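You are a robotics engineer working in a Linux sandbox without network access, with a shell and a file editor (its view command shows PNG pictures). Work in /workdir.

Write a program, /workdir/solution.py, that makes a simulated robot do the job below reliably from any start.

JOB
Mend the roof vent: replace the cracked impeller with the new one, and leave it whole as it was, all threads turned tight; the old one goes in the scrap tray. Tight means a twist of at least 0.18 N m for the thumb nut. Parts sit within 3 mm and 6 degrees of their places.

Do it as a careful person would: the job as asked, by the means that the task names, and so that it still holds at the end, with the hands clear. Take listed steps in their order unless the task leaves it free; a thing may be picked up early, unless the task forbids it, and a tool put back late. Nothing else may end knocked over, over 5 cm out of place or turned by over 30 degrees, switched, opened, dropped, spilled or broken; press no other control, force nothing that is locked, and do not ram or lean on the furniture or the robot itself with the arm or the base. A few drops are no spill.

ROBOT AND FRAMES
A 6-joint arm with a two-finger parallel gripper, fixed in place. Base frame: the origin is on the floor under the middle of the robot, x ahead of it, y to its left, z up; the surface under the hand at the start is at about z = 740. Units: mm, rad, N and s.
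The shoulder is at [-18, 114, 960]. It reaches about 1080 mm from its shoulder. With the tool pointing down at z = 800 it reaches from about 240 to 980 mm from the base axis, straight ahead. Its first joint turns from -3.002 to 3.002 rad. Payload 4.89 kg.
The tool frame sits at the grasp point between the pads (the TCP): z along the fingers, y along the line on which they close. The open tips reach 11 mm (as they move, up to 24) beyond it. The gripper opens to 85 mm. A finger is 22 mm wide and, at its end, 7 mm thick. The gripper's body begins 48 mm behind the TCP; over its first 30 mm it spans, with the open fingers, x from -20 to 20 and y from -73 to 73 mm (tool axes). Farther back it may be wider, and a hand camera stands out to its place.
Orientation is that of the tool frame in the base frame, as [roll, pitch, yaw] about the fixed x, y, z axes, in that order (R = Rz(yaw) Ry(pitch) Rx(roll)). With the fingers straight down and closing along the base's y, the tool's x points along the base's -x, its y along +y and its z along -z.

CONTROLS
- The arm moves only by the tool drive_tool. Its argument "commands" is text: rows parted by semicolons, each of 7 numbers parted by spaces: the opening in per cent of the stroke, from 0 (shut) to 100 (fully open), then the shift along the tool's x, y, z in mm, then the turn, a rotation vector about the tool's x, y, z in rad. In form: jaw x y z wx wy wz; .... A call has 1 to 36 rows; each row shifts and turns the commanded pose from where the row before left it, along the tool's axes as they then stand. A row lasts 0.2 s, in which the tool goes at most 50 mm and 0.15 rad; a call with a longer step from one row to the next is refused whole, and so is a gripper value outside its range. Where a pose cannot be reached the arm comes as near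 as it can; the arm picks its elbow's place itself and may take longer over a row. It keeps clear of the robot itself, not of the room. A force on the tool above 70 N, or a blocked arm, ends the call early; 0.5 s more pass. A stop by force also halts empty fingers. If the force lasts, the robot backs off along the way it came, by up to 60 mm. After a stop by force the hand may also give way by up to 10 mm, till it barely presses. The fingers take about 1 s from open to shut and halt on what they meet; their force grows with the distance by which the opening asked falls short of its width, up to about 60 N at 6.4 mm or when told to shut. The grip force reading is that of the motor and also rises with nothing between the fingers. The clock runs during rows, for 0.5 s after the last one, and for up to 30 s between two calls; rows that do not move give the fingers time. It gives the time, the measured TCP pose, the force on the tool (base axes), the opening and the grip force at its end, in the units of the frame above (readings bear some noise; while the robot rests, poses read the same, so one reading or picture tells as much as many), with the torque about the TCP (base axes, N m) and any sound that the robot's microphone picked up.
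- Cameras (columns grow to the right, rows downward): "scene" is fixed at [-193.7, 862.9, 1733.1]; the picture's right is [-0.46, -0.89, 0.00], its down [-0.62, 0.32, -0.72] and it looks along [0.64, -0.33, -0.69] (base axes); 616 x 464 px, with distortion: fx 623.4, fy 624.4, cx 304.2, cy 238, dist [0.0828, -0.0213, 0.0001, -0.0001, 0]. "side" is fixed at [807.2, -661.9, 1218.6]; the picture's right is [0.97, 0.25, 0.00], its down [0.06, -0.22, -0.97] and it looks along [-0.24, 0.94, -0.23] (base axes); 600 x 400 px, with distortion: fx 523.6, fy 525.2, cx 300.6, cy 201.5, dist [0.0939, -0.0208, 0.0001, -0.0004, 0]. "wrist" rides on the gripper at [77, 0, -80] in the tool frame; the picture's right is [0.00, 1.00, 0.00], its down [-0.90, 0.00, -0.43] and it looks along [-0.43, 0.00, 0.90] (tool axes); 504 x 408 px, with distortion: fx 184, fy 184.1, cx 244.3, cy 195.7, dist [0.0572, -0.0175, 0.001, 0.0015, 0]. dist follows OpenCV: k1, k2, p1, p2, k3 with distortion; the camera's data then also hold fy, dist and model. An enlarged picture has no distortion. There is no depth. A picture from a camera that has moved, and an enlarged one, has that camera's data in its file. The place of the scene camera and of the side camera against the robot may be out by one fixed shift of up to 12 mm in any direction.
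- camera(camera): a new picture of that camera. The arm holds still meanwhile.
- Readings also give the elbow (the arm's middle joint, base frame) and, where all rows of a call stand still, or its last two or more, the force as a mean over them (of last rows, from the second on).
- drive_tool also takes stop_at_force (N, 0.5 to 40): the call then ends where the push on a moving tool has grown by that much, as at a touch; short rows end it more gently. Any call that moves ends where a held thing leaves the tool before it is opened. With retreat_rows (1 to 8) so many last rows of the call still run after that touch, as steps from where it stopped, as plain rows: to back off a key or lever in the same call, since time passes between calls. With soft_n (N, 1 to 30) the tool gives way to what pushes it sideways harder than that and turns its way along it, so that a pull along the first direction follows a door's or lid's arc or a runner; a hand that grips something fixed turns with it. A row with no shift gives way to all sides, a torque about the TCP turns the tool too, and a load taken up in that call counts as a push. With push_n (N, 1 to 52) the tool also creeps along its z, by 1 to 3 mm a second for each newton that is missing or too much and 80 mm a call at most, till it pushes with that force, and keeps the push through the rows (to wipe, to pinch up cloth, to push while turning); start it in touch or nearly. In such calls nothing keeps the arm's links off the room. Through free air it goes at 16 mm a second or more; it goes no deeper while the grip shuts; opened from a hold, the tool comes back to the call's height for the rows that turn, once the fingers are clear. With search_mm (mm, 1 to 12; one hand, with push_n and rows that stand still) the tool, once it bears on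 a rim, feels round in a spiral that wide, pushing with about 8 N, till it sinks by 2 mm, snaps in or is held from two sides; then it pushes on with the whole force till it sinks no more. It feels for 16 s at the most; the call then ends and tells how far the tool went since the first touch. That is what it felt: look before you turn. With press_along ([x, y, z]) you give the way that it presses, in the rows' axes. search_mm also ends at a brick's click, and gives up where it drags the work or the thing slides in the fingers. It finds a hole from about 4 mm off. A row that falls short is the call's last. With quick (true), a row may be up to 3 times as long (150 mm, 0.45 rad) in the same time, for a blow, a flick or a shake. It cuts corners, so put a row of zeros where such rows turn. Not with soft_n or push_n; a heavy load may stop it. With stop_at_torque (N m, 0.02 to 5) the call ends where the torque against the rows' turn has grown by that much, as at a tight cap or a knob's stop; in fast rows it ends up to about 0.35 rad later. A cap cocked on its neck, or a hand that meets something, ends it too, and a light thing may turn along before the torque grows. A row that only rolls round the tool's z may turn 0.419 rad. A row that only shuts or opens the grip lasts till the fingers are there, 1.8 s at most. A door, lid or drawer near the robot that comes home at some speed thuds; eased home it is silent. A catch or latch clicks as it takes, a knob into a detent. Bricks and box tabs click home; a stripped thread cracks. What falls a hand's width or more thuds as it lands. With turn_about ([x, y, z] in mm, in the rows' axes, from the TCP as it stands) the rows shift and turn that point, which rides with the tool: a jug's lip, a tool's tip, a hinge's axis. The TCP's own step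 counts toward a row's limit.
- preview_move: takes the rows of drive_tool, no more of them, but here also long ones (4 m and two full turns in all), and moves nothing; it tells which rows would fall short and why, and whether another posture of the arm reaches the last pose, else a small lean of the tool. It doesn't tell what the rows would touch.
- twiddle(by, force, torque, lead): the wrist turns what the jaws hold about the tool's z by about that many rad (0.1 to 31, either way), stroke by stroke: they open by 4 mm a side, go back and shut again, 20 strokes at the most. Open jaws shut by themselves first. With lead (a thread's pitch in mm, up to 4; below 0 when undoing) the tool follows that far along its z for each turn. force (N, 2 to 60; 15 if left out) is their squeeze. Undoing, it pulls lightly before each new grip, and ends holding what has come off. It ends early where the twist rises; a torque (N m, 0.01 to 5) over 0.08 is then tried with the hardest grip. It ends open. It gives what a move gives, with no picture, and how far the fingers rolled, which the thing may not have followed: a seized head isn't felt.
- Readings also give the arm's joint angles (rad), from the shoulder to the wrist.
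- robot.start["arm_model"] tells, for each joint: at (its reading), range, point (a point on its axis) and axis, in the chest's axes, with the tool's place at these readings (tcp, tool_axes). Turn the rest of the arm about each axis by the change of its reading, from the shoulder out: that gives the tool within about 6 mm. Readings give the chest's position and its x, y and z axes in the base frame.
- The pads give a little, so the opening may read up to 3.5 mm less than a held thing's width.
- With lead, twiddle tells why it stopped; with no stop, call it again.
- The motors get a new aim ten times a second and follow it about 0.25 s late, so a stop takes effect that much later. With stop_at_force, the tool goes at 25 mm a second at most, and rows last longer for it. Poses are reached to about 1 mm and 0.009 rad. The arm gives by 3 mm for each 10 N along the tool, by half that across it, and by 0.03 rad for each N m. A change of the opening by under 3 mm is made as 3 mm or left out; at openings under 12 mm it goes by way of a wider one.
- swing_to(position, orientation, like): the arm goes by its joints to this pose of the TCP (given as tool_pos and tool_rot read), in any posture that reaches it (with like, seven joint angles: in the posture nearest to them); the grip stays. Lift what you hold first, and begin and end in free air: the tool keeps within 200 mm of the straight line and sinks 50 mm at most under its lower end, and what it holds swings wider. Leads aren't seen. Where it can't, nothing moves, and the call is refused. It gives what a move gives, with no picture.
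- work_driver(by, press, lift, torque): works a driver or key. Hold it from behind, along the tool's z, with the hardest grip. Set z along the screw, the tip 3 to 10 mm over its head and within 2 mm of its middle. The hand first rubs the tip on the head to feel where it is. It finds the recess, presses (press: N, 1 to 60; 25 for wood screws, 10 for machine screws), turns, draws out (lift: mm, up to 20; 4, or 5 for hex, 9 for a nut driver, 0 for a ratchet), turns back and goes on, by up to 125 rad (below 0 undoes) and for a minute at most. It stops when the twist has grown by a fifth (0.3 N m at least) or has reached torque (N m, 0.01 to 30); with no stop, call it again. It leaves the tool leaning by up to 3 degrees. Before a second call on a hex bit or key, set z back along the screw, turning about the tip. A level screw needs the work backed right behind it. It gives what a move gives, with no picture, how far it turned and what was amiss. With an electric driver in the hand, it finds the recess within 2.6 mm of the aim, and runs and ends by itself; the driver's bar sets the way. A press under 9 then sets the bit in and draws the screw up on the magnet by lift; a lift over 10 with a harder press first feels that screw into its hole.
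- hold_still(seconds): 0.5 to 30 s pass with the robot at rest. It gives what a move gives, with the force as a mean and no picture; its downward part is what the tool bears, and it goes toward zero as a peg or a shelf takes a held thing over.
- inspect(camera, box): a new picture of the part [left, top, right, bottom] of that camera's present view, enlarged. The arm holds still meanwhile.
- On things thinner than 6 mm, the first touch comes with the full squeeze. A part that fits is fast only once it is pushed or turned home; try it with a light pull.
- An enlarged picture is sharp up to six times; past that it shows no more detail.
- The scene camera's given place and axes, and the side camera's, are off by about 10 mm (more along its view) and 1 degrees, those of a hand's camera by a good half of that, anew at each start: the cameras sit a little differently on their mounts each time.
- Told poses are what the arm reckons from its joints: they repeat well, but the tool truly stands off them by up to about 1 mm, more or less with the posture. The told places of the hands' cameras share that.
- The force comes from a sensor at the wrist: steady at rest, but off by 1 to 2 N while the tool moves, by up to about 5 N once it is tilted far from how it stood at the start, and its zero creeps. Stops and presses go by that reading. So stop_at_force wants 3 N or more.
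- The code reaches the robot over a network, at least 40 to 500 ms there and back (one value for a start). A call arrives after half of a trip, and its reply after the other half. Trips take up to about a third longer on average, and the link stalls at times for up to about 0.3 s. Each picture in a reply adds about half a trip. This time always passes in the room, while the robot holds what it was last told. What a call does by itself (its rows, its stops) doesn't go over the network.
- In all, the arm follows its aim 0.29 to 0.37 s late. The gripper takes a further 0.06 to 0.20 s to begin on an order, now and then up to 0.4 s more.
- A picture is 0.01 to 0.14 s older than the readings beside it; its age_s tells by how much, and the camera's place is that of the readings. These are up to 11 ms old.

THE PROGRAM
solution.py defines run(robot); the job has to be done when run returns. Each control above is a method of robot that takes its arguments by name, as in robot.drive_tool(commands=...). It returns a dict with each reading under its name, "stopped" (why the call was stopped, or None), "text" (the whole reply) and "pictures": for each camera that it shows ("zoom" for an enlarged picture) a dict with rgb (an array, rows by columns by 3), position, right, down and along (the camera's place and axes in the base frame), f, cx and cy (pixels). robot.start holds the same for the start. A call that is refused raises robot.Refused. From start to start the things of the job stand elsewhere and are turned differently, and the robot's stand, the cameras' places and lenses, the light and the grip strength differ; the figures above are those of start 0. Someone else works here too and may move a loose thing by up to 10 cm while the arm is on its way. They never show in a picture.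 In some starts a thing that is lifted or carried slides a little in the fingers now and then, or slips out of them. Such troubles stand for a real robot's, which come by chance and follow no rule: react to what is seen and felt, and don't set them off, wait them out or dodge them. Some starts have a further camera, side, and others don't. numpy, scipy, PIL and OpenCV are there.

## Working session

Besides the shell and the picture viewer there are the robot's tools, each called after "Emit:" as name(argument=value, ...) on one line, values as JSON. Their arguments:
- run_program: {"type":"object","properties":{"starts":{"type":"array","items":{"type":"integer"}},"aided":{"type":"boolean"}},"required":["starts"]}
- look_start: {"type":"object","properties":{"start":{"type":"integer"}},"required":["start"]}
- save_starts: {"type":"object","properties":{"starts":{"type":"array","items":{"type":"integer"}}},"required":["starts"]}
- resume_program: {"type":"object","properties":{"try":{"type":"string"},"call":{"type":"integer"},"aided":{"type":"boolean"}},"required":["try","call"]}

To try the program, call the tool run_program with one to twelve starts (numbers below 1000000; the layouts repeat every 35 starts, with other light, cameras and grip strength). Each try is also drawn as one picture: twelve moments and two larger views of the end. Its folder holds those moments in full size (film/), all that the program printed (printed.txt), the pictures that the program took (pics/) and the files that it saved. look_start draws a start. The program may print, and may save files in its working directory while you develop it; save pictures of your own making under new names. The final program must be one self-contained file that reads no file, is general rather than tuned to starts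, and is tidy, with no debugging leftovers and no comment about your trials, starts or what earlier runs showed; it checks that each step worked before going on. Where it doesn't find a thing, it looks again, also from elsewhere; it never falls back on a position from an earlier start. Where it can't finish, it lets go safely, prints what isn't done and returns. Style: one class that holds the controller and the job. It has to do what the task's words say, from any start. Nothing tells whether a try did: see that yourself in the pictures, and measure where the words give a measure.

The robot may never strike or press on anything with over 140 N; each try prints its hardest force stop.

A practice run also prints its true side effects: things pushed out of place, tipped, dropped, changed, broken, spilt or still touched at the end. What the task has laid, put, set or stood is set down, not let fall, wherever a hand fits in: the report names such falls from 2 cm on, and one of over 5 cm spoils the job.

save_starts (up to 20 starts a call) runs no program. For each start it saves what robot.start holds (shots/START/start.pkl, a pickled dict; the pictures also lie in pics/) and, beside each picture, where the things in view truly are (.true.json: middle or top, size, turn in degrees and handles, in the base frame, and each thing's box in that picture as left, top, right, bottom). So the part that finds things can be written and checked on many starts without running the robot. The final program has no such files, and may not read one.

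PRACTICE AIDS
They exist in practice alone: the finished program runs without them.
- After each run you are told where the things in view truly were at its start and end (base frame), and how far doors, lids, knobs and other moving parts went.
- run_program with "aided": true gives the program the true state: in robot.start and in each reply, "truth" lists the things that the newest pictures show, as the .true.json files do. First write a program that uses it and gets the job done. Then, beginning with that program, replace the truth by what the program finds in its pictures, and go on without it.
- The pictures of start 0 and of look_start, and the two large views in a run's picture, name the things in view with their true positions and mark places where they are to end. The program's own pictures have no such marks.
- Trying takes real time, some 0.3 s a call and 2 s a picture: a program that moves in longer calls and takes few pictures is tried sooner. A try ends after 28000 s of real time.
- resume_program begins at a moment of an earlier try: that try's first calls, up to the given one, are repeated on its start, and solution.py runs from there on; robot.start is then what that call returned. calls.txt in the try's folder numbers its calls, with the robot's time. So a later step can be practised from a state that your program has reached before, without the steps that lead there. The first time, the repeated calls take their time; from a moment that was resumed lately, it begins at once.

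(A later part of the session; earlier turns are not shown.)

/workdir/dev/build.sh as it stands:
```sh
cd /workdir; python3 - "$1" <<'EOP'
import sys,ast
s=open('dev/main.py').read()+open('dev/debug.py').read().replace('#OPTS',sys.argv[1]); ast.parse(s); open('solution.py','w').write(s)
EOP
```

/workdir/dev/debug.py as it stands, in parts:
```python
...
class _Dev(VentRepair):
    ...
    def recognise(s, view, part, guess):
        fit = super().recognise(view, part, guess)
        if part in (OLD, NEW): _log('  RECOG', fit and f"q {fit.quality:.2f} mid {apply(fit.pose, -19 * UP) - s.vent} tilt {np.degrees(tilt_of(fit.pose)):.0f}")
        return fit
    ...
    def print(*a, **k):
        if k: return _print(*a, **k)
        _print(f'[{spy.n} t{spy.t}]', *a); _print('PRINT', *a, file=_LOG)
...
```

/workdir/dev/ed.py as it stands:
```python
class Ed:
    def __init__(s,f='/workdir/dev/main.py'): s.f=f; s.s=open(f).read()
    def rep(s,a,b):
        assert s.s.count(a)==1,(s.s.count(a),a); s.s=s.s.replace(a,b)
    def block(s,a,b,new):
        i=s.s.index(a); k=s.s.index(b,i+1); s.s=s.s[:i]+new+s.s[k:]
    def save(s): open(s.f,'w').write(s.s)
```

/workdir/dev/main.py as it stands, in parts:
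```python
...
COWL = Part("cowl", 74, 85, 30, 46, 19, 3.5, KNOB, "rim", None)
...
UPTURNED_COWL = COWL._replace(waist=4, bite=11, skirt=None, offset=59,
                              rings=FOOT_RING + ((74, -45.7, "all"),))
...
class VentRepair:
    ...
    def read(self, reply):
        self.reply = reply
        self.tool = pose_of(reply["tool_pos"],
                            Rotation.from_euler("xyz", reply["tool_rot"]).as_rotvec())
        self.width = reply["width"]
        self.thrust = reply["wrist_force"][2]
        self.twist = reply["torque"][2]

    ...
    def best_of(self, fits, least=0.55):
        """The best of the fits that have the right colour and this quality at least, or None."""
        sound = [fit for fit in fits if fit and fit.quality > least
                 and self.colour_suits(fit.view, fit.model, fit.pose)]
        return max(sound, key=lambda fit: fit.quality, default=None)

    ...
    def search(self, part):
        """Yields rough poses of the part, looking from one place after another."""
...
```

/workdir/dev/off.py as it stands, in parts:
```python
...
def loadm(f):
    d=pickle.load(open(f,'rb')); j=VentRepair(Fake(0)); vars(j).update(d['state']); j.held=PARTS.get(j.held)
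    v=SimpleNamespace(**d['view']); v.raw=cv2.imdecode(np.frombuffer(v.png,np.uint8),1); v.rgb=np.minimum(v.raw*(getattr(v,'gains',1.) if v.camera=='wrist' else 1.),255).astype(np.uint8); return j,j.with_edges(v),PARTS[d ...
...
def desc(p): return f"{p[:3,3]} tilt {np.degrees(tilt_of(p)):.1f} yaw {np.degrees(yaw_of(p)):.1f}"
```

```bash
cd /workdir; grep -n -A60 "RESCUE" runs/067_start307/log.txt | cut -c1-220
```

```text
46:==== RESCUE 41
47-==== BRING cowl park call 41
48-42 t75.9 let_go/rise/move [598.8, 529.2, 961.1] [3.138, 0.003, -2.473] F [0.6, -0.1, -0.1] Tz -0.03 w 59.7
49-43 t77.3 bring/find/jaws [598.8, 529.2, 961.1] [3.138, 0.003, -2.473] F [0.6, -0.1, -0.2] Tz -0.02 w 46.4
50-44 t79.0 scout/travel/move [549.6, 496.5, 940.4] [-3.138, -0.002, -2.541] F [1.0, 0.1, 0.2] Tz 0.0 w 46.4
51-  MATCH#11 45 cowl wrist held=False guess [598.76 529.49 825.5 ] -> q 0.57 n 70 [637.39 578.38 851.32] tilt 34.9 yaw 0.3 cpu 0.4 TRUE [548.0, 478.0] 862.0 tilt 149 yaw -38.0
52-46 t82.1 descend/travel/move [618.3, 557.2, 940.5] [2.99, 0.593, -2.567] F [0.7, -0.9, -0.1] Tz 0.06 w 46.4
53-47 t85.0 scout/descend/feel [619.1, 557.8, 891.9] [2.99, 0.593, -2.567] F [0.3, -1.2, 0.1] Tz 0.05 w 46.4
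54-48 t86.5 examine/travel/move [619.1, 557.8, 892.0] [2.99, 0.593, -2.567] F [0.3, -0.9, 0.2] Tz 0.01 w 46.4
55-  MATCH#12 49 cowl wrist held=False guess [637.39 578.38 851.32] -> None cpu 0.4 TRUE [548.0, 478.0] 862.0 tilt 149 yaw -38.0
56-  MATCH#13 49 cowl wrist held=False guess [637.39 578.38 851.32] -> None cpu 1.2 TRUE [548.0, 478.0] 862.0 tilt 149 yaw -38.0
57-50 t90.8 lookouts/travel/move [605.0, 582.3, 940.6] [-3.138, 0.0, -2.492] F [0.9, -0.2, 0.3] Tz -0.01 w 46.4
58-  MATCH#14 52 cowl wrist held=False guess [599.13 559.88 825.5 ] -> None cpu 0.6 TRUE [548.0, 478.0] 862.0 tilt 149 yaw -38.0
59-  MATCH#15 52 cowl wrist held=False guess [599.13 559.88 825.5 ] -> None cpu 1.2 TRUE [548.0, 478.0] 862.0 tilt 149 yaw -38.0
60-  MATCH#16 53 cowl wrist held=False guess [547.13 483.88 825.5 ] -> None cpu 0.5 TRUE [548.0, 478.0] 862.0 tilt 149 yaw -38.0
61-  MATCH#17 53 cowl wrist held=False guess [547.13 483.88 825.5 ] -> q 0.67 n 311 [558.62 497.66 819.65] tilt 30.1 yaw 56.7 cpu 1.2 TRUE [548.0, 478.0] 862.0 tilt 149 yaw -38.0
62-54 t97.2 scout/travel/move [509.1, 464.9, 940.0] [3.14, 0.0, -2.548] F [0.9, -0.1, 0.2] Tz 0.0 w 46.4
63-  MATCH#18 55 cowl wrist held=False guess [558.62 497.66 819.65] -> q 0.71 n 97 [584.66 566.11 843.76] tilt 49.3 yaw 54.5 cpu 0.5 TRUE [549.0, 479.0] 862.0 tilt 149 yaw -38.0
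64-  MATCH#19 56 cowl wrist held=False guess [667.13 647.88 873.5 ] -> None cpu 0.0 TRUE [549.0, 479.0] 862.0 tilt 149 yaw -38.0
65-  MATCH#20 56 cowl wrist held=False guess [667.13 647.88 873.5 ] -> None cpu 0.0 TRUE [549.0, 479.0] 862.0 tilt 149 yaw -38.0
66-  MATCH#21 57 cowl wrist held=False guess [763.13 479.88 825.5 ] -> None cpu 0.0 TRUE [549.0, 479.0] 862.0 tilt 149 yaw -38.0
67-  MATCH#22 57 cowl wrist held=False guess [763.13 479.88 825.5 ] -> None cpu 0.0 TRUE [549.0, 479.0] 862.0 tilt 149 yaw -38.0
68-  MATCH#23 58 cowl wrist held=False guess [519.13 703.88 825.5 ] -> None cpu 0.0 TRUE [549.0, 479.0] 862.0 tilt 149 yaw -38.0
69-  MATCH#24 58 cowl wrist held=False guess [519.13 703.88 825.5 ] -> None cpu 0.0 TRUE [549.0, 479.0] 862.0 tilt 149 yaw -38.0
70-59 t101.7 lookouts/travel/move [572.4, 737.4, 940.7] [3.14, 0.04, -2.326] F [0.7, -0.2, 0.1] Tz 0.0 w 46.4
71-  MATCH#25 61 cowl wrist held=False guess [695.13 591.88 825.5 ] -> None cpu 0.5 TRUE [549.0, 479.0] 862.0 tilt 149 yaw -38.0
72-  MATCH#26 61 cowl wrist held=False guess [695.13 591.88 825.5 ] -> None cpu 1.1 TRUE [549.0, 479.0] 862.0 tilt 149 yaw -38.0
73-  MATCH#27 62 cowl wrist held=False guess [667.13 647.88 873.5 ] -> None cpu 0.5 TRUE [549.0, 479.0] 862.0 tilt 149 yaw -38.0
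74-  MATCH#28 62 cowl wrist held=False guess [667.13 647.88 873.5 ] -> None cpu 1.3 TRUE [549.0, 479.0] 862.0 tilt 149 yaw -38.0
75-  MATCH#29 63 cowl wrist held=False guess [787.13 599.88 825.5 ] -> None cpu 0.5 TRUE [549.0, 479.0] 862.0 tilt 149 yaw -38.0
76-  MATCH#30 63 cowl wrist held=False guess [787.13 599.88 825.5 ] -> None cpu 1.2 TRUE [549.0, 479.0] 862.0 tilt 149 yaw -38.0
77-  MATCH#31 64 cowl wrist held=False guess [511.13 731.88 825.5 ] -> None cpu 0.5 TRUE [549.0, 479.0] 862.0 tilt 149 yaw -38.0
78-  MATCH#32 64 cowl wrist held=False guess [511.13 731.88 825.5 ] -> None cpu 1.3 TRUE [549.0, 479.0] 862.0 tilt 149 yaw -38.0
79-  MATCH#33 65 cowl wrist held=False guess [659.13 819.88 825.5 ] -> None cpu 0.2 TRUE [549.0, 479.0] 862.0 tilt 149 yaw -38.0
80-  MATCH#34 65 cowl wrist held=False guess [659.13 819.88 825.5 ] -> None cpu 0.9 TRUE [549.0, 479.0] 862.0 tilt 149 yaw -38.0
81-66 t114.1 lookouts/travel/move [762.4, 558.6, 940.6] [3.141, 0.042, -2.62] F [0.3, -0.1, 0.7] Tz 0.01 w 46.4
82-  MATCH#35 68 cowl wrist held=False guess [667.13 647.88 873.5 ] -> None cpu 0.5 TRUE [549.0, 480.0] 862.0 tilt 149 yaw -38.0
83-  MATCH#36 68 cowl wrist held=False guess [667.13 647.88 873.5 ] -> None cpu 1.3 TRUE [549.0, 480.0] 862.0 tilt 149 yaw -38.0
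84-  MATCH#37 69 cowl wrist held=False guess [791.13 519.88 825.5 ] -> None cpu 0.5 TRUE [549.0, 480.0] 862.0 tilt 149 yaw -38.0
85-  MATCH#38 69 cowl wrist held=False guess [791.13 519.88 825.5 ] -> None cpu 1.2 TRUE [549.0, 480.0] 862.0 tilt 149 yaw -38.0
86-  MATCH#39 70 cowl wrist held=False guess [919.13 371.88 825.5 ] -> None cpu 0.4 TRUE [549.0, 480.0] 862.0 tilt 149 yaw -38.0
87-  MATCH#40 70 cowl wrist held=False guess [919.13 371.88 825.5 ] -> None cpu 1.0 TRUE [549.0, 480.0] 862.0 tilt 149 yaw -38.0
88-71 t126.6 lookouts/travel/move [661.2, 640.7, 940.5] [-3.14, -0.002, 0.218] F [1.2, 0.1, 0.5] Tz -0.01 w 46.4
89-  MATCH#41 73 cowl wrist held=False guess [667.13 647.88 873.5 ] -> None cpu 0.5 TRUE [550.0, 480.0] 862.0 tilt 149 yaw -38.0
90-  MATCH#42 73 cowl wrist held=False guess [667.13 647.88 873.5 ] -> None cpu 1.2 TRUE [550.0, 480.0] 862.0 tilt 149 yaw -38.0
91-  MATCH#43 74 cowl wrist held=False guess [755.13 611.88 825.5 ] -> None cpu 0.5 TRUE [550.0, 480.0] 862.0 tilt 149 yaw -38.0
92-  MATCH#44 74 cowl wrist held=False guess [755.13 611.88 825.5 ] -> None cpu 1.3 TRUE [550.0, 480.0] 862.0 tilt 149 yaw -38.0
93-  MATCH#45 75 cowl wrist held=False guess [783.13 523.88 825.5 ] -> None cpu 0.2 TRUE [550.0, 480.0] 862.0 tilt 149 yaw -38.0
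94-  MATCH#46 75 cowl wrist held=False guess [783.13 523.88 825.5 ] -> None cpu 1.2 TRUE [550.0, 480.0] 862.0 tilt 149 yaw -38.0
95-  MATCH#47 76 cowl wrist held=False guess [699.13 787.88 825.5 ] -> None cpu 0.5 TRUE [550.0, 480.0] 862.0 tilt 149 yaw -38.0
96-  MATCH#48 76 cowl wrist held=False guess [699.13 787.88 825.5 ] -> None cpu 1.2 TRUE [550.0, 480.0] 862.0 tilt 149 yaw -38.0
97-77 t140.3 lookouts/travel/move [407.3, 590.7, 941.0] [-3.142, 0.002, -2.302] F [0.9, -0.3, 0.3] Tz 0.0 w 46.4
98-  MATCH#49 79 cowl wrist held=False guess [515.13 479.88 825.5 ] -> None cpu 0.4 TRUE [550.0, 481.0] 862.0 tilt 149 yaw -38.0
99-  MATCH#50 79 cowl wrist held=False guess [515.13 479.88 825.5 ] -> q 0.70 n 336 [560.74 500.08 819.36] tilt 30.3 yaw 56.7 cpu 1.2 TRUE [550.0, 481.0] 862.0 tilt 149 yaw -38.0
100-80 t144.7 scout/travel/move [511.0, 466.4, 940.0] [3.142, -0.002, -2.543] F [0.5, 0.5, 0.3] Tz -0.01 w 46.4
101-  MATCH#51 81 cowl wrist held=False guess [560.74 500.08 819.36] -> q 0.65 n 90 [585.37 567.73 842.84] tilt 49.7 yaw 54.6 cpu 0.5 TRUE [550.0, 481.0] 862.0 tilt 149 yaw -38.0
102-  MATCH#52 82 cowl wrist held=False guess [667.13 647.88 873.5 ] -> None cpu 0.0 TRUE [550.0, 481.0] 862.0 tilt 149 yaw -38.0
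103-  MATCH#53 82 cowl wrist held=False guess [667.13 647.88 873.5 ] -> None cpu 0.0 TRUE [550.0, 481.0] 862.0 tilt 149 yaw -38.0
104-  MATCH#54 83 cowl wrist held=False guess [479.13 719.88 825.5 ] -> None cpu 0.0 TRUE [550.0, 481.0] 862.0 tilt 149 yaw -38.0
105-  MATCH#55 83 cowl wrist held=False guess [479.13 719.88 825.5 ] -> None cpu 0.5 TRUE [550.0, 481.0] 862.0 tilt 149 yaw -38.0
106-84 t148.6 lookouts/travel/move [626.3, 385.2, 940.2] [3.14, -0.003, -2.738] F [0.3, -0.1, -0.3] Tz 0.0 w 46.4
```

View /workdir/runs/067_start307/film.png

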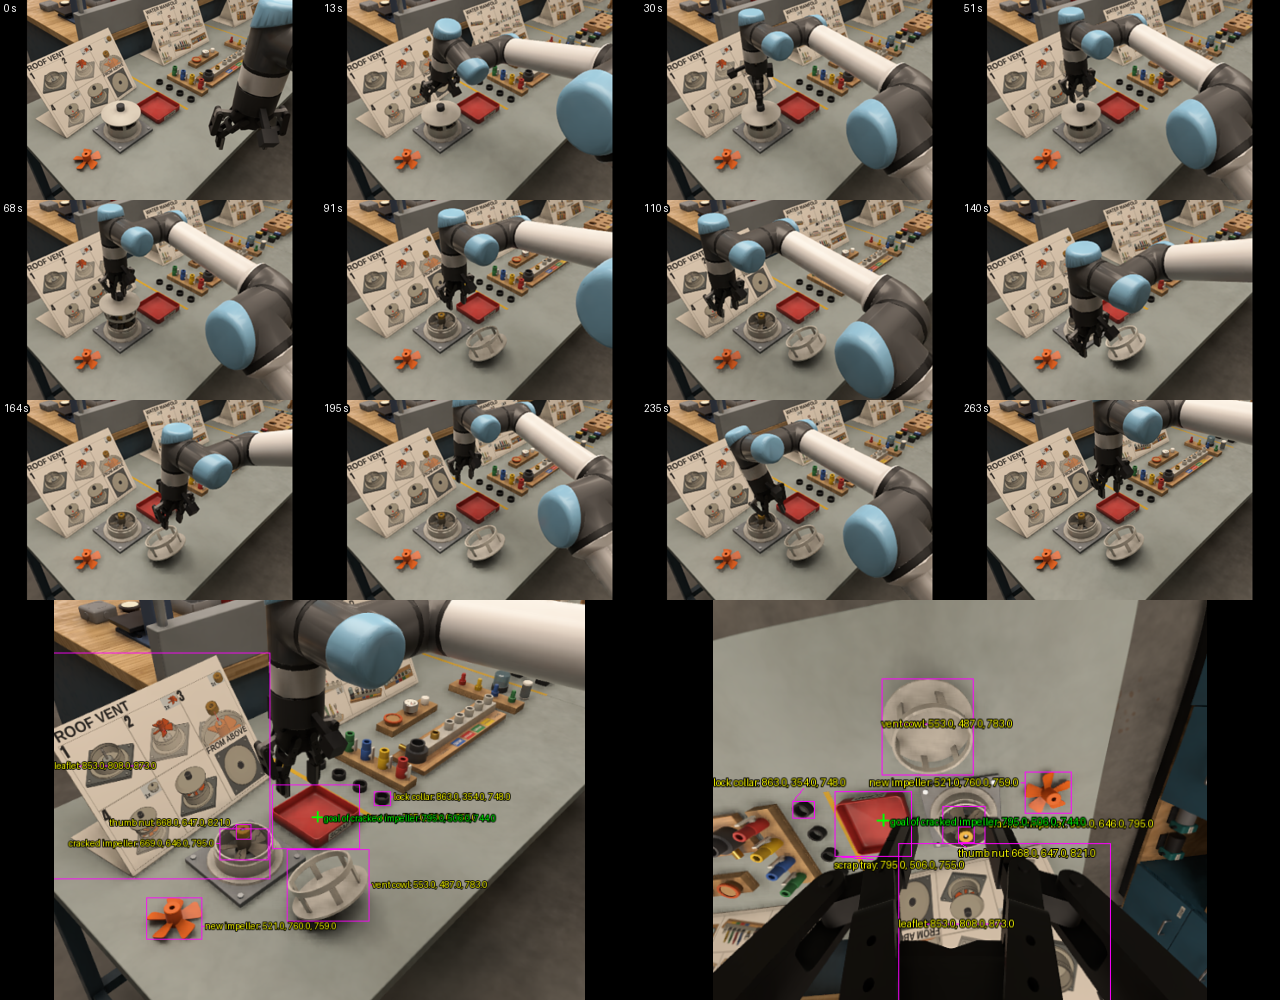

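```bash
cd /workdir; cat dev/off.py; python3 - <<'E'
import re,glob,numpy as np
rows=[]
for f in glob.glob('runs/0[4-6]*/log.txt'):
    for l in open(f):
        m=re.search(r'MATCH#(\d+) \d+ cowl (\w+) held=(\w+).*-> q ([\d.]+) n (\d+) \[\s*([\d.]+)\s+([\d.]+)\s+([\d.]+)\s*\] tilt ([\d.]+).*TRUE \[([\d.]+), ([\d.]+)\] ([\d.]+) tilt (\d+)',l)
        if m and m[2]=='wrist' and m[3]=='False':
            q,n,x,y,z,t,tx,ty,tz,tt=map(float,m.groups()[3:]); rows.append((f,int(m[1]),q,n,np.hypot(x-tx,y-ty),t,tt))
up=[r for r in rows if r[6]<50]; print(len(rows),len(up))
good=np.array([r[2:] for r in up if r[4]<30]); print('true upright q pct',np.percentile(good[:,0],[0,1,5,10,25,50]),'n',np.percentile(good[:,1],[0,1,5,10,25,50]))
print('false on upright',[(r[0][5:17],r[1],r[2],r[3],round(r[4]),r[5]) for r in up if r[4]>=30][:30])
dn=[r for r in rows if r[6]>100]
print('upturned true', np.percentile([r[2] for r in dn if r[3]>200],[0,5,25,50]))
print('false on upturned',[(r[0][5:17],r[1],r[2],r[3],round(r[4]),r[5]) for r in dn if r[3]<=200][:40])
E
```

```text
import sys,pickle,json,glob,time; sys.path.insert(0,'/workdir/dev')
import main as M; from main import *; from mont import mont
np.set_printoptions(precision=2, suppress=True, linewidth=200)
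class Fake:
    Refused=KeyError
    def __init__(s,n): s.start=pickle.load(open(f'/workdir/shots/{n}/start.pkl','rb'))
def pic(f):
    d=json.load(open(f[:-4]+'.json')); d['rgb']=cv2.imread(f)[:,:,::-1]; return d
PARTS={p.name:p for p in (COWL,NUT,OLD,NEW)}
def loadm(f):
    d=pickle.load(open(f,'rb')); j=VentRepair(Fake(0)); vars(j).update(d['state']); j.held=PARTS.get(j.held)
    v=SimpleNamespace(**d['view']); v.raw=cv2.imdecode(np.frombuffer(v.png,np.uint8),1); v.rgb=np.minimum(v.raw*(getattr(v,'gains',1.) if v.camera=='wrist' else 1.),255).astype(np.uint8); return j,j.with_edges(v),PARTS[d['part']],d
def draw(j,v,part,pose,txt=''):
    im=v.rgb[:,:,::-1].copy()
    if pose is not None:
        _,px,n=j.outline(v,part,pose); ok=np.isfinite(j.snap(v,px,n,1.5))
        for p,o in zip(px,ok): cv2.circle(im,tuple(np.round(p*16).astype(int)),14,(0,255,0) if o else (255,0,255),-1,cv2.LINE_AA,4)
    cv2.putText(im,txt,(4,14),0,0.45,(0,255,255),1); return im
def desc(p): return f"{p[:3,3]} tilt {np.degrees(tilt_of(p)):.1f} yaw {np.degrees(yaw_of(p)):.1f}"
976 845
true upright q pct [0.73 0.89 0.9  0.92 0.95 0.96] n [ 66.   169.41 177.   178.   180.   193.  ]
false on upright [('047_start232', 65, 0.58, 102.0, 371, 7.9), ('047_start232', 69, 0.55, 146.0, 308, 25.9), ('047_start232', 71, 0.6, 159.0, 308, 25.3)]
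upturned true [0.62   0.6625 0.7025 0.76  ]
false on upturned [('047_start235', 67, 0.7, 177.0, 20, 30.2), ('048_start234', 10, 0.68, 149.0, 22, 30.5), ('047_start234', 23, 0.69, 156.0, 23, 30.5), ('047_start232', 115, 0.7, 92.0, 75, 47.8), ('047_start232', 156, 0.67, 134.0, 116, 42.2), ('047_start232', 163, 0.6, 123.0, 114, 46.7), ('047_start233', 18, 0.7, 178.0, 22, 30.1), ('067_start305', 19, 0.59, 99.0, 416, 9.4), ('067_start305', 20, 0.56, 110.0, 465, 47.0), ('067_start307', 11, 0.57, 70.0, 134, 34.9), ('067_start307', 18, 0.71, 97.0, 94, 49.3), ('067_start307', 51, 0.65, 90.0, 94, 49.7), ('067_start307', 58, 0.66, 88.0, 93, 49.7), ('067_start307', 77, 0.65, 89.0, 91, 49.8), ('067_start307', 112, 0.6, 87.0, 81, 43.3), ('067_start307', 121, 0.74, 110.0, 87, 50.4), ('058_start271', 37, 0.56, 103.0, 446, 4.3), ('058_start271', 242, 0.66, 46.0, 163, 31.8), ('058_start271', 302, 0.62, 46.0, 162, 31.8), ('067_start304', 14, 0.82, 177.0, 1, 0.1), ('058_start272', 13, 0.55, 98.0, 383, 7.1), ('058_start272', 17, 0.57, 138.0, 329, 23.8), ('058_start272', 19, 0.6, 150.0, 337, 18.0), ('047_start231', 14, 0.86, 200.0, 1, 0.2), ('047_start231', 27, 0.85, 180.0, 0, 0.2)]
```

```bash
cd /workdir/dev; python3 - <<'E'
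from ed import Ed
e=Ed()
e.rep('''        if part == COWL and not fit and self.vent is not None:
''','''        if part == COWL and self.vent is not None and not self.best_of([fit], 0.8):
''')
e.save()
E
cat > t40.py <<'E'
from off import *
for n in (11,18,51,58,77,112,121):
    j,v,p,d=loadm(f'/workdir/runs/067_start307/m{n:03d}.pkl')
    f=j.recognise(v,COWL,d['guess']); print(n, f and (f.model==UPTURNED_COWL, round(f.quality,2), desc(f.pose)))
E
python3 t40.py; sh build.sh "EXP='upright'; MAXDROP=2"
```

```text
11 (True, np.float64(0.66), '[558.38 497.39 819.57] tilt 30.3 yaw 56.7')
18 (True, np.float64(0.7), '[558.93 498.2  819.6 ] tilt 30.3 yaw 56.7')
51 (True, np.float64(0.69), '[560.4  500.77 819.68] tilt 30.3 yaw 56.7')
58 (True, np.float64(0.72), '[560.58 501.11 819.55] tilt 30.3 yaw 56.7')
77 (True, np.float64(0.7), '[561.12 502.41 819.63] tilt 30.3 yaw 56.7')
112 (True, np.float64(0.72), '[562.73 504.74 819.82] tilt 30.2 yaw 56.7')
121 (True, np.float64(0.69), '[563.33 505.44 819.6 ] tilt 30.3 yaw 56.7')
```

Emit:
run_program(starts=[307,308,309,310,311,312], aided=true)

```text
start 307: the program ran to its end; ended at 295 s after 142 calls; force stops 0; side effects: none; picture: runs/068_start307/film.png
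truly, at the start (base frame, mm): new impeller middle [521.0, 760.0, 759.0], turned 81.0 degrees; vent cowl middle [668.0, 647.0, 831.0], turned -45.0 degrees; cracked impeller middle [669.0, 646.0, 795.0], turned -45.0 degrees; scrap top [795.0, 506.0, 744.0], turned -45.0 degrees
truly, at the end (base frame, mm): new impeller middle [521.0, 760.0, 759.0], turned 81.0 degrees; thumb nut middle [668.0, 647.0, 821.0], turned -45.0 degrees; vent cowl middle [628.0, 339.0, 782.0], turned 85.0 degrees; cracked impeller middle [669.0, 646.0, 795.0], turned -45.0 degrees; scrap top [795.0, 506.0, 744.0], turned -45.0 degrees; scrap tray middle [795.0, 506.0, 755.0], turned -45.0 degrees; leaflet middle [853.0, 808.0, 873.0], turned -37.0 degrees; lock collar middle [863.0, 354.0, 748.0], turned -45.0 degrees
[41 t75.8] FLUNG r260/149
[84 t172.1]     True C 0
[98 t194.3] FLUNG r304/149
[140 t289.7]     True C 0

start 308: the program ran to its end; ended at 77 s after 43 calls; force stops 0; side effects: rv cowl on the floor; picture: runs/068_start308/film.png
truly, at the start (base frame, mm): new impeller middle [604.0, 624.0, 759.0], turned -9.0 degrees; vent cowl middle [704.0, 541.0, 831.0], turned -45.0 degrees; cracked impeller middle [705.0, 540.0, 795.0], turned -45.0 degrees; scrap top [831.0, 400.0, 744.0], turned -45.0 degrees
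truly, at the end (base frame, mm): new impeller middle [604.0, 624.0, 759.0], turned -9.0 degrees; thumb nut middle [704.0, 541.0, 821.0], turned -45.0 degrees; vent cowl middle [323.0, 39.0, 42.0], turned -56.0 degrees; cracked impeller middle [705.0, 540.0, 795.0], turned -45.0 degrees; scrap top [831.0, 400.0, 744.0], turned -45.0 degrees; scrap tray middle [831.0, 400.0, 755.0], turned -45.0 degrees; leaflet middle [897.0, 716.0, 873.0], turned -46.0 degrees
[41 t73.8] FLUNG floor

start 309: the program ran to its end; ended at 213 s after 120 calls; force stops 0; side effects: rv cowl on the floor; picture: runs/068_start309/film.png
truly, at the start (base frame, mm): new impeller middle [376.0, 518.0, 759.0], turned -133.0 degrees; vent cowl middle [562.0, 541.0, 831.0], turned -45.0 degrees; cracked impeller middle [563.0, 540.0, 795.0], turned -45.0 degrees; scrap top [689.0, 400.0, 744.0], turned -45.0 degrees
truly, at the end (base frame, mm): new impeller middle [376.0, 518.0, 759.0], turned -133.0 degrees; thumb nut middle [562.0, 541.0, 821.0], turned -44.0 degrees; vent cowl middle [1159.0, -353.0, 43.0], turned -162.0 degrees; cracked impeller middle [563.0, 540.0, 795.0], turned -45.0 degrees; scrap top [689.0, 400.0, 744.0], turned -45.0 degrees; scrap tray middle [689.0, 400.0, 755.0], turned -45.0 degrees; lock collar middle [757.0, 247.0, 748.0], turned -45.0 degrees
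[40 t67.2] FLUNG r51/33
[63 t101.2] FLUNG r294/149
[104 t190.0]     True C 0
[118 t210.1] FLUNG floor

start 310: the program ran to its end; ended at 258 s after 129 calls; force stops 0; side effects: none; picture: runs/068_start310/film.png
truly, at the start (base frame, mm): new impeller middle [418.0, 589.0, 759.0], turned 79.0 degrees; vent cowl middle [633.0, 541.0, 831.0], turned -45.0 degrees; cracked impeller middle [634.0, 540.0, 795.0], turned -45.0 degrees; scrap top [760.0, 400.0, 744.0], turned -45.0 degrees
truly, at the end (base frame, mm): new impeller middle [418.0, 589.0, 759.0], turned 79.0 degrees; thumb nut middle [633.0, 541.0, 821.0], turned -45.0 degrees; vent cowl middle [486.0, 349.0, 782.0], turned 172.0 degrees; cracked impeller middle [634.0, 540.0, 795.0], turned -45.0 degrees; scrap top [760.0, 400.0, 744.0], turned -45.0 degrees; scrap tray middle [760.0, 400.0, 755.0], turned -45.0 degrees; leaflet middle [856.0, 652.0, 873.0], turned -32.0 degrees
[40 t68.6] FLUNG r249/149
[74 t146.9]     True C 0
[88 t167.6] FLUNG r252/180
[127 t253.6]     True C 0

start 311: the program ran to its end; ended at 376 s after 172 calls; force stops 0; side effects: none; picture: runs/068_start311/film.png
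truly, at the start (base frame, mm): new impeller middle [410.0, 533.0, 759.0], turned -128.0 degrees; vent cowl middle [562.0, 612.0, 831.0], turned -45.0 degrees; cracked impeller middle [563.0, 611.0, 795.0], turned -45.0 degrees; scrap top [689.0, 471.0, 744.0], turned -45.0 degrees; scrap tray middle [689.0, 471.0, 755.0], turned -45.0 degrees; lock collar middle [756.0, 318.0, 748.0], turned -45.0 degrees; lock collar middle [803.0, 365.0, 748.0], turned -45.0 degrees; red valve middle [816.0, 265.0, 779.0], turned -45.0 degrees; yellow valve middle [854.0, 303.0, 779.0], turned -45.0 degrees
truly, at the end (base frame, mm): new impeller middle [410.0, 533.0, 759.0], turned -128.0 degrees; thumb nut middle [562.0, 612.0, 821.0], turned -45.0 degrees; vent cowl middle [503.0, 377.0, 782.0], turned 168.0 degrees; cracked impeller middle [563.0, 611.0, 795.0], turned -45.0 degrees; scrap top [689.0, 471.0, 744.0], turned -45.0 degrees; scrap tray middle [689.0, 471.0, 755.0], turned -45.0 degrees; lock collar middle [756.0, 318.0, 748.0], turned -45.0 degrees
[40 t77.0] FLUNG r318/149
[113 t244.8]     True C 0
[127 t268.8] FLUNG r276/149
[170 t371.0]     True C 0

start 312: the program ran to its end; ended at 262 s after 126 calls; force stops 0; side effects: rv cowl on the floor; rv cowl is still touched; picture: runs/068_start312/film.png
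truly, at the start (base frame, mm): new impeller middle [467.0, 646.0, 759.0], turned 117.0 degrees; vent cowl middle [668.0, 576.0, 831.0], turned -45.0 degrees; cracked impeller middle [669.0, 575.0, 795.0], turned -45.0 degrees; scrap top [795.0, 435.0, 744.0], turned -45.0 degrees
truly, at the end (base frame, mm): new impeller middle [467.0, 646.0, 759.0], turned 117.0 degrees; thumb nut middle [668.0, 576.0, 821.0], turned -45.0 degrees; vent cowl middle [139.0, 133.0, 105.0], turned 83.0 degrees; cracked impeller middle [669.0, 575.0, 795.0], turned -45.0 degrees; scrap top [795.0, 435.0, 744.0], turned -45.0 degrees; scrap tray middle [795.0, 435.0, 755.0], turned -45.0 degrees
[40 t76.6] FLUNG r274/180
[110 t235.3]     True C 0
[124 t258.5] FLUNG floor
```

```bash
cd /workdir; cp dev/main.py dev/main_v17.py; sh dev/build.sh "EXP='rescue'; MAXDROP=3; PHASE=1"
```

```text
(no output)
```

Emit:
run_program(starts=[313,314,315,316,317], aided=true)

```text
start 313: the program ran to its end; ended at 1113 s after 512 calls; force stops 0; side effects: none; picture: runs/069_start313/film.png
truly, at the start (base frame, mm): new impeller middle [438.0, 734.0, 759.0], turned 28.0 degrees; vent cowl middle [598.0, 647.0, 831.0], turned -45.0 degrees; cracked impeller middle [598.0, 646.0, 795.0], turned -45.0 degrees; scrap top [725.0, 506.0, 744.0], turned -45.0 degrees
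truly, at the end (base frame, mm): new impeller middle [598.0, 649.0, 795.0], turned 54.0 degrees; thumb nut middle [461.0, 739.0, 747.0], turned 0.0 degrees; vent cowl middle [478.0, 448.0, 782.0], turned -45.0 degrees; cracked impeller middle [726.0, 502.0, 763.0], turned -107.0 degrees; scrap top [725.0, 506.0, 744.0], turned -45.0 degrees; scrap tray middle [725.0, 506.0, 755.0], turned -45.0 degrees; lock collar middle [792.0, 354.0, 748.0], turned -45.0 degrees; leaflet middle [796.0, 810.0, 873.0], turned -28.0 degrees
[127 t260.8] DROP thumb nut ('out', np.int64(2)) -> r 38 z 31 tilt 90
[226 t485.6]     True [thumb nut lies under ]oS^E_ 0
[268 t574.3] DROP thumb nut ('out', np.int64(2)) -> r 36 z 31 tilt 90
[387 t837.5]     True [thumb nut lies under ]wS^E_w 0
[403 t870.2] DROP thumb nut ('out', np.int64(1)) -> r 43 z 50 tilt 78
[510 t1106.6]     True E[thumb nut is caught i]wS^w 0

start 314: the program ran to its end; ended at 807 s after 437 calls; force stops 0; side effects: none; picture: runs/069_start314/film.png
truly, at the start (base frame, mm): new impeller middle [488.0, 707.0, 759.0], turned 69.0 degrees; vent cowl middle [598.0, 576.0, 831.0], turned -45.0 degrees; cracked impeller middle [598.0, 575.0, 795.0], turned -45.0 degrees; scrap top [725.0, 435.0, 744.0], turned -45.0 degrees
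truly, at the end (base frame, mm): new impeller middle [599.0, 577.0, 795.0], turned 59.0 degrees; thumb nut middle [463.0, 686.0, 747.0], turned -61.0 degrees; vent cowl middle [462.0, 393.0, 782.0], turned -45.0 degrees; cracked impeller middle [728.0, 432.0, 763.0], turned -27.0 degrees; scrap top [725.0, 435.0, 744.0], turned -45.0 degrees; scrap tray middle [725.0, 435.0, 755.0], turned -45.0 degrees; leaflet middle [706.0, 767.0, 873.0], turned -40.0 degrees; lock collar middle [792.0, 283.0, 748.0], turned -45.0 degrees
[124 t211.6] DROP thumb nut ('out', np.int64(1)) -> r 39 z 51 tilt 108
[231 t417.9]     True E[fingers met something][thumb nut lies under ]oS^E_ 0
[284 t524.0] DROP thumb nut ('in', np.int64(3)) -> r 126 z 7 tilt 0
[301 t545.3]     True  0
[317 t571.1] DROP thumb nut ('in', np.int64(3)) -> r 35 z 31 tilt 90
[435 t802.0]     True [thumb nut lies under ]wS^E_w 0

start 315: the program ran to its end; ended at 793 s after 414 calls; force stops 0; side effects: none; picture: runs/069_start315/film.png
truly, at the start (base frame, mm): new impeller middle [462.0, 475.0, 759.0], turned -95.0 degrees; vent cowl middle [598.0, 576.0, 831.0], turned -45.0 degrees; cracked impeller middle [598.0, 575.0, 795.0], turned -45.0 degrees; scrap top [725.0, 435.0, 744.0], turned -45.0 degrees; lock collar middle [792.0, 283.0, 748.0], turned -45.0 degrees; scrap tray middle [725.0, 435.0, 755.0], turned -45.0 degrees; red valve middle [851.0, 229.0, 779.0], turned -45.0 degrees
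truly, at the end (base frame, mm): new impeller middle [598.0, 575.0, 795.0], turned -61.0 degrees; thumb nut middle [427.0, 511.0, 747.0], turned 162.0 degrees; vent cowl middle [538.0, 316.0, 782.0], turned -42.0 degrees; cracked impeller middle [724.0, 430.0, 763.0], turned -83.0 degrees; scrap top [725.0, 435.0, 744.0], turned -45.0 degrees; scrap tray middle [725.0, 435.0, 755.0], turned -45.0 degrees; leaflet middle [789.0, 722.0, 873.0], turned -51.0 degrees; lock collar middle [792.0, 283.0, 748.0], turned -45.0 degrees
[129 t232.8] DROP thumb nut ('in', np.int64(2)) -> r 109 z 6 tilt 0
[159 t277.9]     True n^ 0
[175 t306.1] DROP thumb nut ('out', np.int64(2)) -> r 26 z 30 tilt 90
[290 t539.2]     True [thumb nut lies under ]o[cracked impeller slip]oS^E_ 0
[333 t617.8] DROP thumb nut ('in', np.int64(2)) -> None
[412 t788.9]     True U^E_[thumb nut slipped out]E_ 0

start 316: the program ran to its end; ended at 232 s after 131 calls; force stops 0; side effects: rv nut on the floor; picture: runs/069_start316/film.png
truly, at the start (base frame, mm): new impeller middle [357.0, 739.0, 759.0], turned -54.0 degrees; vent cowl middle [491.0, 612.0, 831.0], turned -45.0 degrees; cracked impeller middle [492.0, 611.0, 795.0], turned -45.0 degrees; scrap top [619.0, 470.0, 744.0], turned -45.0 degrees
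truly, at the end (base frame, mm): new impeller middle [357.0, 739.0, 759.0], turned -54.0 degrees; thumb nut middle [3129.0, -1319.0, 14.0], turned 148.0 degrees; vent cowl middle [371.0, 412.0, 782.0], turned -45.0 degrees; cracked impeller middle [492.0, 611.0, 795.0], turned -45.0 degrees; scrap top [619.0, 470.0, 744.0], turned -45.0 degrees; scrap tray middle [619.0, 470.0, 755.0], turned -45.0 degrees; lock collar middle [686.0, 318.0, 748.0], turned -45.0 degrees; lock collar middle [733.0, 365.0, 748.0], turned -45.0 degrees; leaflet middle [626.0, 832.0, 873.0], turned -47.0 degrees
[129 t228.2] DROP thumb nut ('in', np.int64(3)) -> r 2507 z -726 tilt 90

start 317: the program ran to its end; ended at 487 s after 314 calls; force stops 0; side effects: rv nut on the floor; picture: runs/069_start317/film.png
truly, at the start (base frame, mm): new impeller middle [538.0, 726.0, 759.0], turned 45.0 degrees; vent cowl middle [704.0, 612.0, 831.0], turned -45.0 degrees; cracked impeller middle [705.0, 611.0, 795.0], turned -45.0 degrees; scrap top [831.0, 470.0, 744.0], turned -45.0 degrees
truly, at the end (base frame, mm): new impeller middle [538.0, 726.0, 759.0], turned 45.0 degrees; vent cowl middle [580.0, 416.0, 782.0], turned -45.0 degrees; cracked impeller middle [832.0, 467.0, 763.0], turned -60.0 degrees; scrap top [831.0, 470.0, 744.0], turned -45.0 degrees; scrap tray middle [831.0, 470.0, 755.0], turned -45.0 degrees; leaflet middle [930.0, 728.0, 873.0], turned -50.0 degrees; lock collar middle [898.0, 318.0, 748.0], turned -45.0 degrees
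[129 t222.4] DROP thumb nut ('in', np.int64(1)) -> r 122 z 7 tilt 0
[147 t244.9]     True  0
[163 t271.1] DROP thumb nut ('out', np.int64(2)) -> r 33 z 31 tilt 90
[312 t476.8]     False [thumb nut lies under ]oS^[thumb nut slipped out]nut is nowhere to be seen None
```

```bash
cd /workdir; cp dev/main.py solution.py; awk 'length>100' solution.py; python3 -m pyflakes solution.py 2>&1 | head; grep -n -i -E "truth|open\(|pickle|debug|TODO" solution.py; python3 - <<'E'
import ast,re
s=open('/workdir/solution.py').read(); t=ast.parse(s)
names=[n.name for n in ast.walk(t) if isinstance(n,ast.FunctionDef)]+[x.id for n in t.body if isinstance(n,ast.Assign) for tg in n.targets for x in ast.walk(tg) if isinstance(x,ast.Name)]
print('unused:',[n for n in names if len(re.findall(r'\b'+n+r'\b',s))<2])
E
```

```text
python3.13: No module named pyflakes
unused: ['run', '__init__']
```

Emit:
run_program(starts=[1060,1061,1062,1063,1064,1065,1066,1067,1068,1069,1070,1071])

```text
start 1060: the program ran to its end; ended at 585 s after 300 calls; force stops 0; side effects: none; picture: runs/070_start1060/film.png
truly, at the start (base frame, mm): new impeller middle [362.0, 549.0, 759.0], turned 41.0 degrees; vent cowl middle [598.0, 647.0, 831.0], turned -45.0 degrees; cracked impeller middle [598.0, 646.0, 795.0], turned -45.0 degrees; scrap top [725.0, 506.0, 744.0], turned -45.0 degrees
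truly, at the end (base frame, mm): new impeller middle [599.0, 647.0, 795.0], turned 27.0 degrees; vent cowl middle [598.0, 647.0, 831.0], turned -45.0 degrees; cracked impeller middle [727.0, 503.0, 763.0], turned -58.0 degrees; scrap top [725.0, 506.0, 744.0], turned -45.0 degrees; scrap tray middle [725.0, 506.0, 755.0], turned -45.0 degrees; lock collar middle [792.0, 354.0, 748.0], turned -45.0 degrees; leaflet middle [739.0, 866.0, 873.0], turned -40.0 degrees
The vent is mended.

start 1061: the program ran to its end; ended at 587 s after 296 calls; force stops 0; side effects: none; picture: runs/070_start1061/film.png
truly, at the start (base frame, mm): new impeller middle [452.0, 632.0, 759.0], turned -104.0 degrees; vent cowl middle [598.0, 506.0, 831.0], turned -45.0 degrees; cracked impeller middle [598.0, 505.0, 795.0], turned -45.0 degrees; scrap top [725.0, 364.0, 744.0], turned -45.0 degrees
truly, at the end (base frame, mm): new impeller middle [597.0, 505.0, 795.0], turned -117.0 degrees; vent cowl middle [598.0, 506.0, 831.0], turned -45.0 degrees; cracked impeller middle [727.0, 361.0, 763.0], turned -58.0 degrees; scrap top [725.0, 364.0, 744.0], turned -45.0 degrees; scrap tray middle [725.0, 364.0, 755.0], turned -45.0 degrees
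The vent is mended.

start 1062: the program ran to its end; ended at 530 s after 293 calls; force stops 0; side effects: none; picture: runs/070_start1062/film.png
truly, at the start (base frame, mm): new impeller middle [500.0, 657.0, 759.0], turned 37.0 degrees; vent cowl middle [668.0, 577.0, 831.0], turned -45.0 degrees; cracked impeller middle [669.0, 576.0, 795.0], turned -45.0 degrees; scrap top [795.0, 435.0, 744.0], turned -45.0 degrees; lock collar middle [863.0, 283.0, 748.0], turned -45.0 degrees; red valve middle [922.0, 229.0, 779.0], turned -45.0 degrees
truly, at the end (base frame, mm): new impeller middle [669.0, 577.0, 795.0], turned 26.0 degrees; vent cowl middle [668.0, 577.0, 831.0], turned -45.0 degrees; cracked impeller middle [798.0, 432.0, 763.0], turned -56.0 degrees; scrap top [795.0, 435.0, 744.0], turned -45.0 degrees; scrap tray middle [795.0, 435.0, 755.0], turned -45.0 degrees; leaflet middle [791.0, 761.0, 873.0], turned -43.0 degrees; lock collar middle [863.0, 283.0, 748.0], turned -45.0 degrees
The vent is mended.

start 1063: the program ran to its end; ended at 707 s after 300 calls; force stops 0; side effects: none; picture: runs/070_start1063/film.png
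truly, at the start (base frame, mm): new impeller middle [406.0, 784.0, 759.0], turned 25.0 degrees; vent cowl middle [527.0, 647.0, 831.0], turned -45.0 degrees; cracked impeller middle [528.0, 646.0, 795.0], turned -45.0 degrees; scrap top [654.0, 506.0, 744.0], turned -45.0 degrees
truly, at the end (base frame, mm): new impeller middle [528.0, 648.0, 795.0], turned 27.0 degrees; vent cowl middle [527.0, 647.0, 831.0], turned -44.0 degrees; cracked impeller middle [656.0, 502.0, 763.0], turned -59.0 degrees; scrap top [654.0, 506.0, 744.0], turned -45.0 degrees; scrap tray middle [654.0, 506.0, 755.0], turned -45.0 degrees; lock collar middle [721.0, 354.0, 748.0], turned -45.0 degrees; lock collar middle [768.0, 400.0, 748.0], turned -45.0 degrees
The vent is mended.

start 1064: the program ran to its end; ended at 789 s after 363 calls; force stops 0; side effects: none; picture: runs/070_start1064/film.png
truly, at the start (base frame, mm): new impeller middle [543.0, 783.0, 759.0], turned -122.0 degrees; vent cowl middle [633.0, 612.0, 831.0], turned -45.0 degrees; cracked impeller middle [634.0, 611.0, 795.0], turned -45.0 degrees; scrap top [760.0, 470.0, 744.0], turned -45.0 degrees
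truly, at the end (base frame, mm): new impeller middle [632.0, 612.0, 795.0], turned -164.0 degrees; vent cowl middle [633.0, 612.0, 831.0], turned -45.0 degrees; cracked impeller middle [762.0, 466.0, 763.0], turned -35.0 degrees; scrap top [760.0, 470.0, 744.0], turned -45.0 degrees; scrap tray middle [760.0, 470.0, 755.0], turned -45.0 degrees; lock collar middle [827.0, 318.0, 748.0], turned -45.0 degrees
Setback: the thumb nut slipped out of the fingers
Setback: the thumb nut lies under the blades
Taking the thumb nut again
The vent is mended.

start 1065: the program ran to its end; ended at 586 s after 303 calls; force stops 0; side effects: none; picture: runs/070_start1065/film.png
truly, at the start (base frame, mm): new impeller middle [462.0, 672.0, 759.0], turned 97.0 degrees; vent cowl middle [668.0, 647.0, 831.0], turned -45.0 degrees; cracked impeller middle [669.0, 646.0, 795.0], turned -45.0 degrees; scrap top [795.0, 506.0, 744.0], turned -45.0 degrees
truly, at the end (base frame, mm): new impeller middle [668.0, 648.0, 795.0], turned 99.0 degrees; vent cowl middle [668.0, 647.0, 831.0], turned -45.0 degrees; cracked impeller middle [798.0, 503.0, 763.0], turned -57.0 degrees; scrap top [795.0, 506.0, 744.0], turned -45.0 degrees; scrap tray middle [795.0, 506.0, 755.0], turned -45.0 degrees; lock collar middle [863.0, 354.0, 748.0], turned -45.0 degrees
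The vent is mended.

start 1066: the program ran to its end; ended at 626 s after 292 calls; force stops 0; side effects: none; picture: runs/070_start1066/film.png
truly, at the start (base frame, mm): new impeller middle [386.0, 663.0, 759.0], turned 98.0 degrees; vent cowl middle [598.0, 647.0, 831.0], turned -45.0 degrees; cracked impeller middle [598.0, 646.0, 795.0], turned -45.0 degrees; scrap top [725.0, 506.0, 744.0], turned -45.0 degrees
truly, at the end (base frame, mm): new impeller middle [598.0, 649.0, 795.0], turned 99.0 degrees; vent cowl middle [598.0, 647.0, 831.0], turned -45.0 degrees; cracked impeller middle [728.0, 502.0, 763.0], turned -58.0 degrees; scrap top [725.0, 506.0, 744.0], turned -45.0 degrees; scrap tray middle [725.0, 506.0, 755.0], turned -45.0 degrees; lock collar middle [792.0, 354.0, 748.0], turned -45.0 degrees
The vent is mended.

start 1067: the program ran to its end; ended at 626 s after 329 calls; force stops 0; side effects: none; picture: runs/070_start1067/film.png
truly, at the start (base frame, mm): new impeller middle [286.0, 524.0, 759.0], turned 40.0 degrees; vent cowl middle [527.0, 576.0, 831.0], turned -45.0 degrees; cracked impeller middle [528.0, 575.0, 795.0], turned -45.0 degrees; scrap top [654.0, 435.0, 744.0], turned -45.0 degrees
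truly, at the end (base frame, mm): new impeller middle [528.0, 577.0, 795.0], turned 27.0 degrees; vent cowl middle [527.0, 576.0, 831.0], turned -44.0 degrees; cracked impeller middle [656.0, 431.0, 763.0], turned -60.0 degrees; scrap top [654.0, 435.0, 744.0], turned -45.0 degrees; scrap tray middle [654.0, 435.0, 755.0], turned -45.0 degrees; lock collar middle [721.0, 283.0, 748.0], turned -45.0 degrees; leaflet middle [695.0, 759.0, 873.0], turned -52.0 degrees
Setback: the cowl slipped out of the fingers
Setback: the new impeller slipped out of the fingers
Taking the new impeller again
Taking the cowl again
The vent is mended.

start 1068: the program ran to its end; ended at 575 s after 297 calls; force stops 0; side effects: none; picture: runs/070_start1068/film.png
truly, at the start (base frame, mm): new impeller middle [503.0, 812.0, 759.0], turned 122.0 degrees; vent cowl middle [598.0, 647.0, 831.0], turned -45.0 degrees; cracked impeller middle [598.0, 646.0, 795.0], turned -45.0 degrees; scrap top [725.0, 506.0, 744.0], turned -45.0 degrees
truly, at the end (base frame, mm): new impeller middle [597.0, 648.0, 795.0], turned 101.0 degrees; vent cowl middle [598.0, 647.0, 831.0], turned -45.0 degrees; cracked impeller middle [726.0, 502.0, 763.0], turned -58.0 degrees; scrap top [725.0, 506.0, 744.0], turned -45.0 degrees; scrap tray middle [725.0, 506.0, 755.0], turned -45.0 degrees; lock collar middle [792.0, 354.0, 748.0], turned -45.0 degrees
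The vent is mended.

start 1069: the program ran to its end; ended at 723 s after 312 calls; force stops 0; side effects: none; picture: runs/070_start1069/film.png
truly, at the start (base frame, mm): new impeller middle [431.0, 769.0, 759.0], turned -136.0 degrees; vent cowl middle [527.0, 576.0, 831.0], turned -45.0 degrees; cracked impeller middle [528.0, 575.0, 795.0], turned -45.0 degrees; scrap top [654.0, 435.0, 744.0], turned -45.0 degrees; lock collar middle [721.0, 283.0, 748.0], turned -45.0 degrees; red valve middle [781.0, 229.0, 779.0], turned -45.0 degrees; scrap tray middle [654.0, 435.0, 755.0], turned -45.0 degrees; yellow valve middle [819.0, 267.0, 779.0], turned -45.0 degrees; lock collar middle [768.0, 330.0, 748.0], turned -45.0 degrees; blue valve middle [857.0, 305.0, 779.0], turned -45.0 degrees
truly, at the end (base frame, mm): new impeller middle [526.0, 575.0, 795.0], turned -117.0 degrees; vent cowl middle [527.0, 576.0, 831.0], turned -45.0 degrees; cracked impeller middle [656.0, 432.0, 763.0], turned -60.0 degrees; scrap top [654.0, 435.0, 744.0], turned -45.0 degrees; scrap tray middle [654.0, 435.0, 755.0], turned -45.0 degrees; leaflet middle [756.0, 678.0, 873.0], turned -52.0 degrees; lock collar middle [721.0, 283.0, 748.0], turned -45.0 degrees
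The vent is mended.

start 1070: the program ran to its end; ended at 607 s after 302 calls; force stops 0; side effects: none; picture: runs/070_start1070/film.png
truly, at the start (base frame, mm): new impeller middle [436.0, 768.0, 759.0], turned -18.0 degrees; vent cowl middle [598.0, 647.0, 831.0], turned -45.0 degrees; cracked impeller middle [598.0, 646.0, 795.0], turned -45.0 degrees; scrap top [725.0, 506.0, 744.0], turned -45.0 degrees
truly, at the end (base frame, mm): new impeller middle [598.0, 646.0, 795.0], turned -45.0 degrees; vent cowl middle [598.0, 647.0, 831.0], turned -44.0 degrees; cracked impeller middle [726.0, 502.0, 763.0], turned -53.0 degrees; scrap top [725.0, 506.0, 744.0], turned -45.0 degrees; scrap tray middle [725.0, 506.0, 755.0], turned -45.0 degrees; lock collar middle [792.0, 354.0, 748.0], turned -45.0 degrees
Setback: the new impeller slipped out of the fingers
Taking the new impeller again
The vent is mended.

start 1071: the program ran to its end; ended at 570 s after 310 calls; force stops 0; side effects: none; picture: runs/070_start1071/film.png
truly, at the start (base frame, mm): new impeller middle [544.0, 712.0, 759.0], turned -81.0 degrees; vent cowl middle [633.0, 541.0, 831.0], turned -45.0 degrees; cracked impeller middle [634.0, 540.0, 795.0], turned -45.0 degrees; scrap top [760.0, 400.0, 744.0], turned -45.0 degrees; scrap tray middle [760.0, 400.0, 755.0], turned -45.0 degrees; lock collar middle [827.0, 247.0, 748.0], turned -45.0 degrees
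truly, at the end (base frame, mm): new impeller middle [632.0, 540.0, 795.0], turned -117.0 degrees; vent cowl middle [633.0, 541.0, 831.0], turned -47.0 degrees; cracked impeller middle [762.0, 396.0, 763.0], turned -58.0 degrees; scrap top [760.0, 400.0, 744.0], turned -45.0 degrees; scrap tray middle [760.0, 400.0, 755.0], turned -45.0 degrees
Setback: the cowl slipped out of the fingers
Taking the cowl again
The vent is mended.
```

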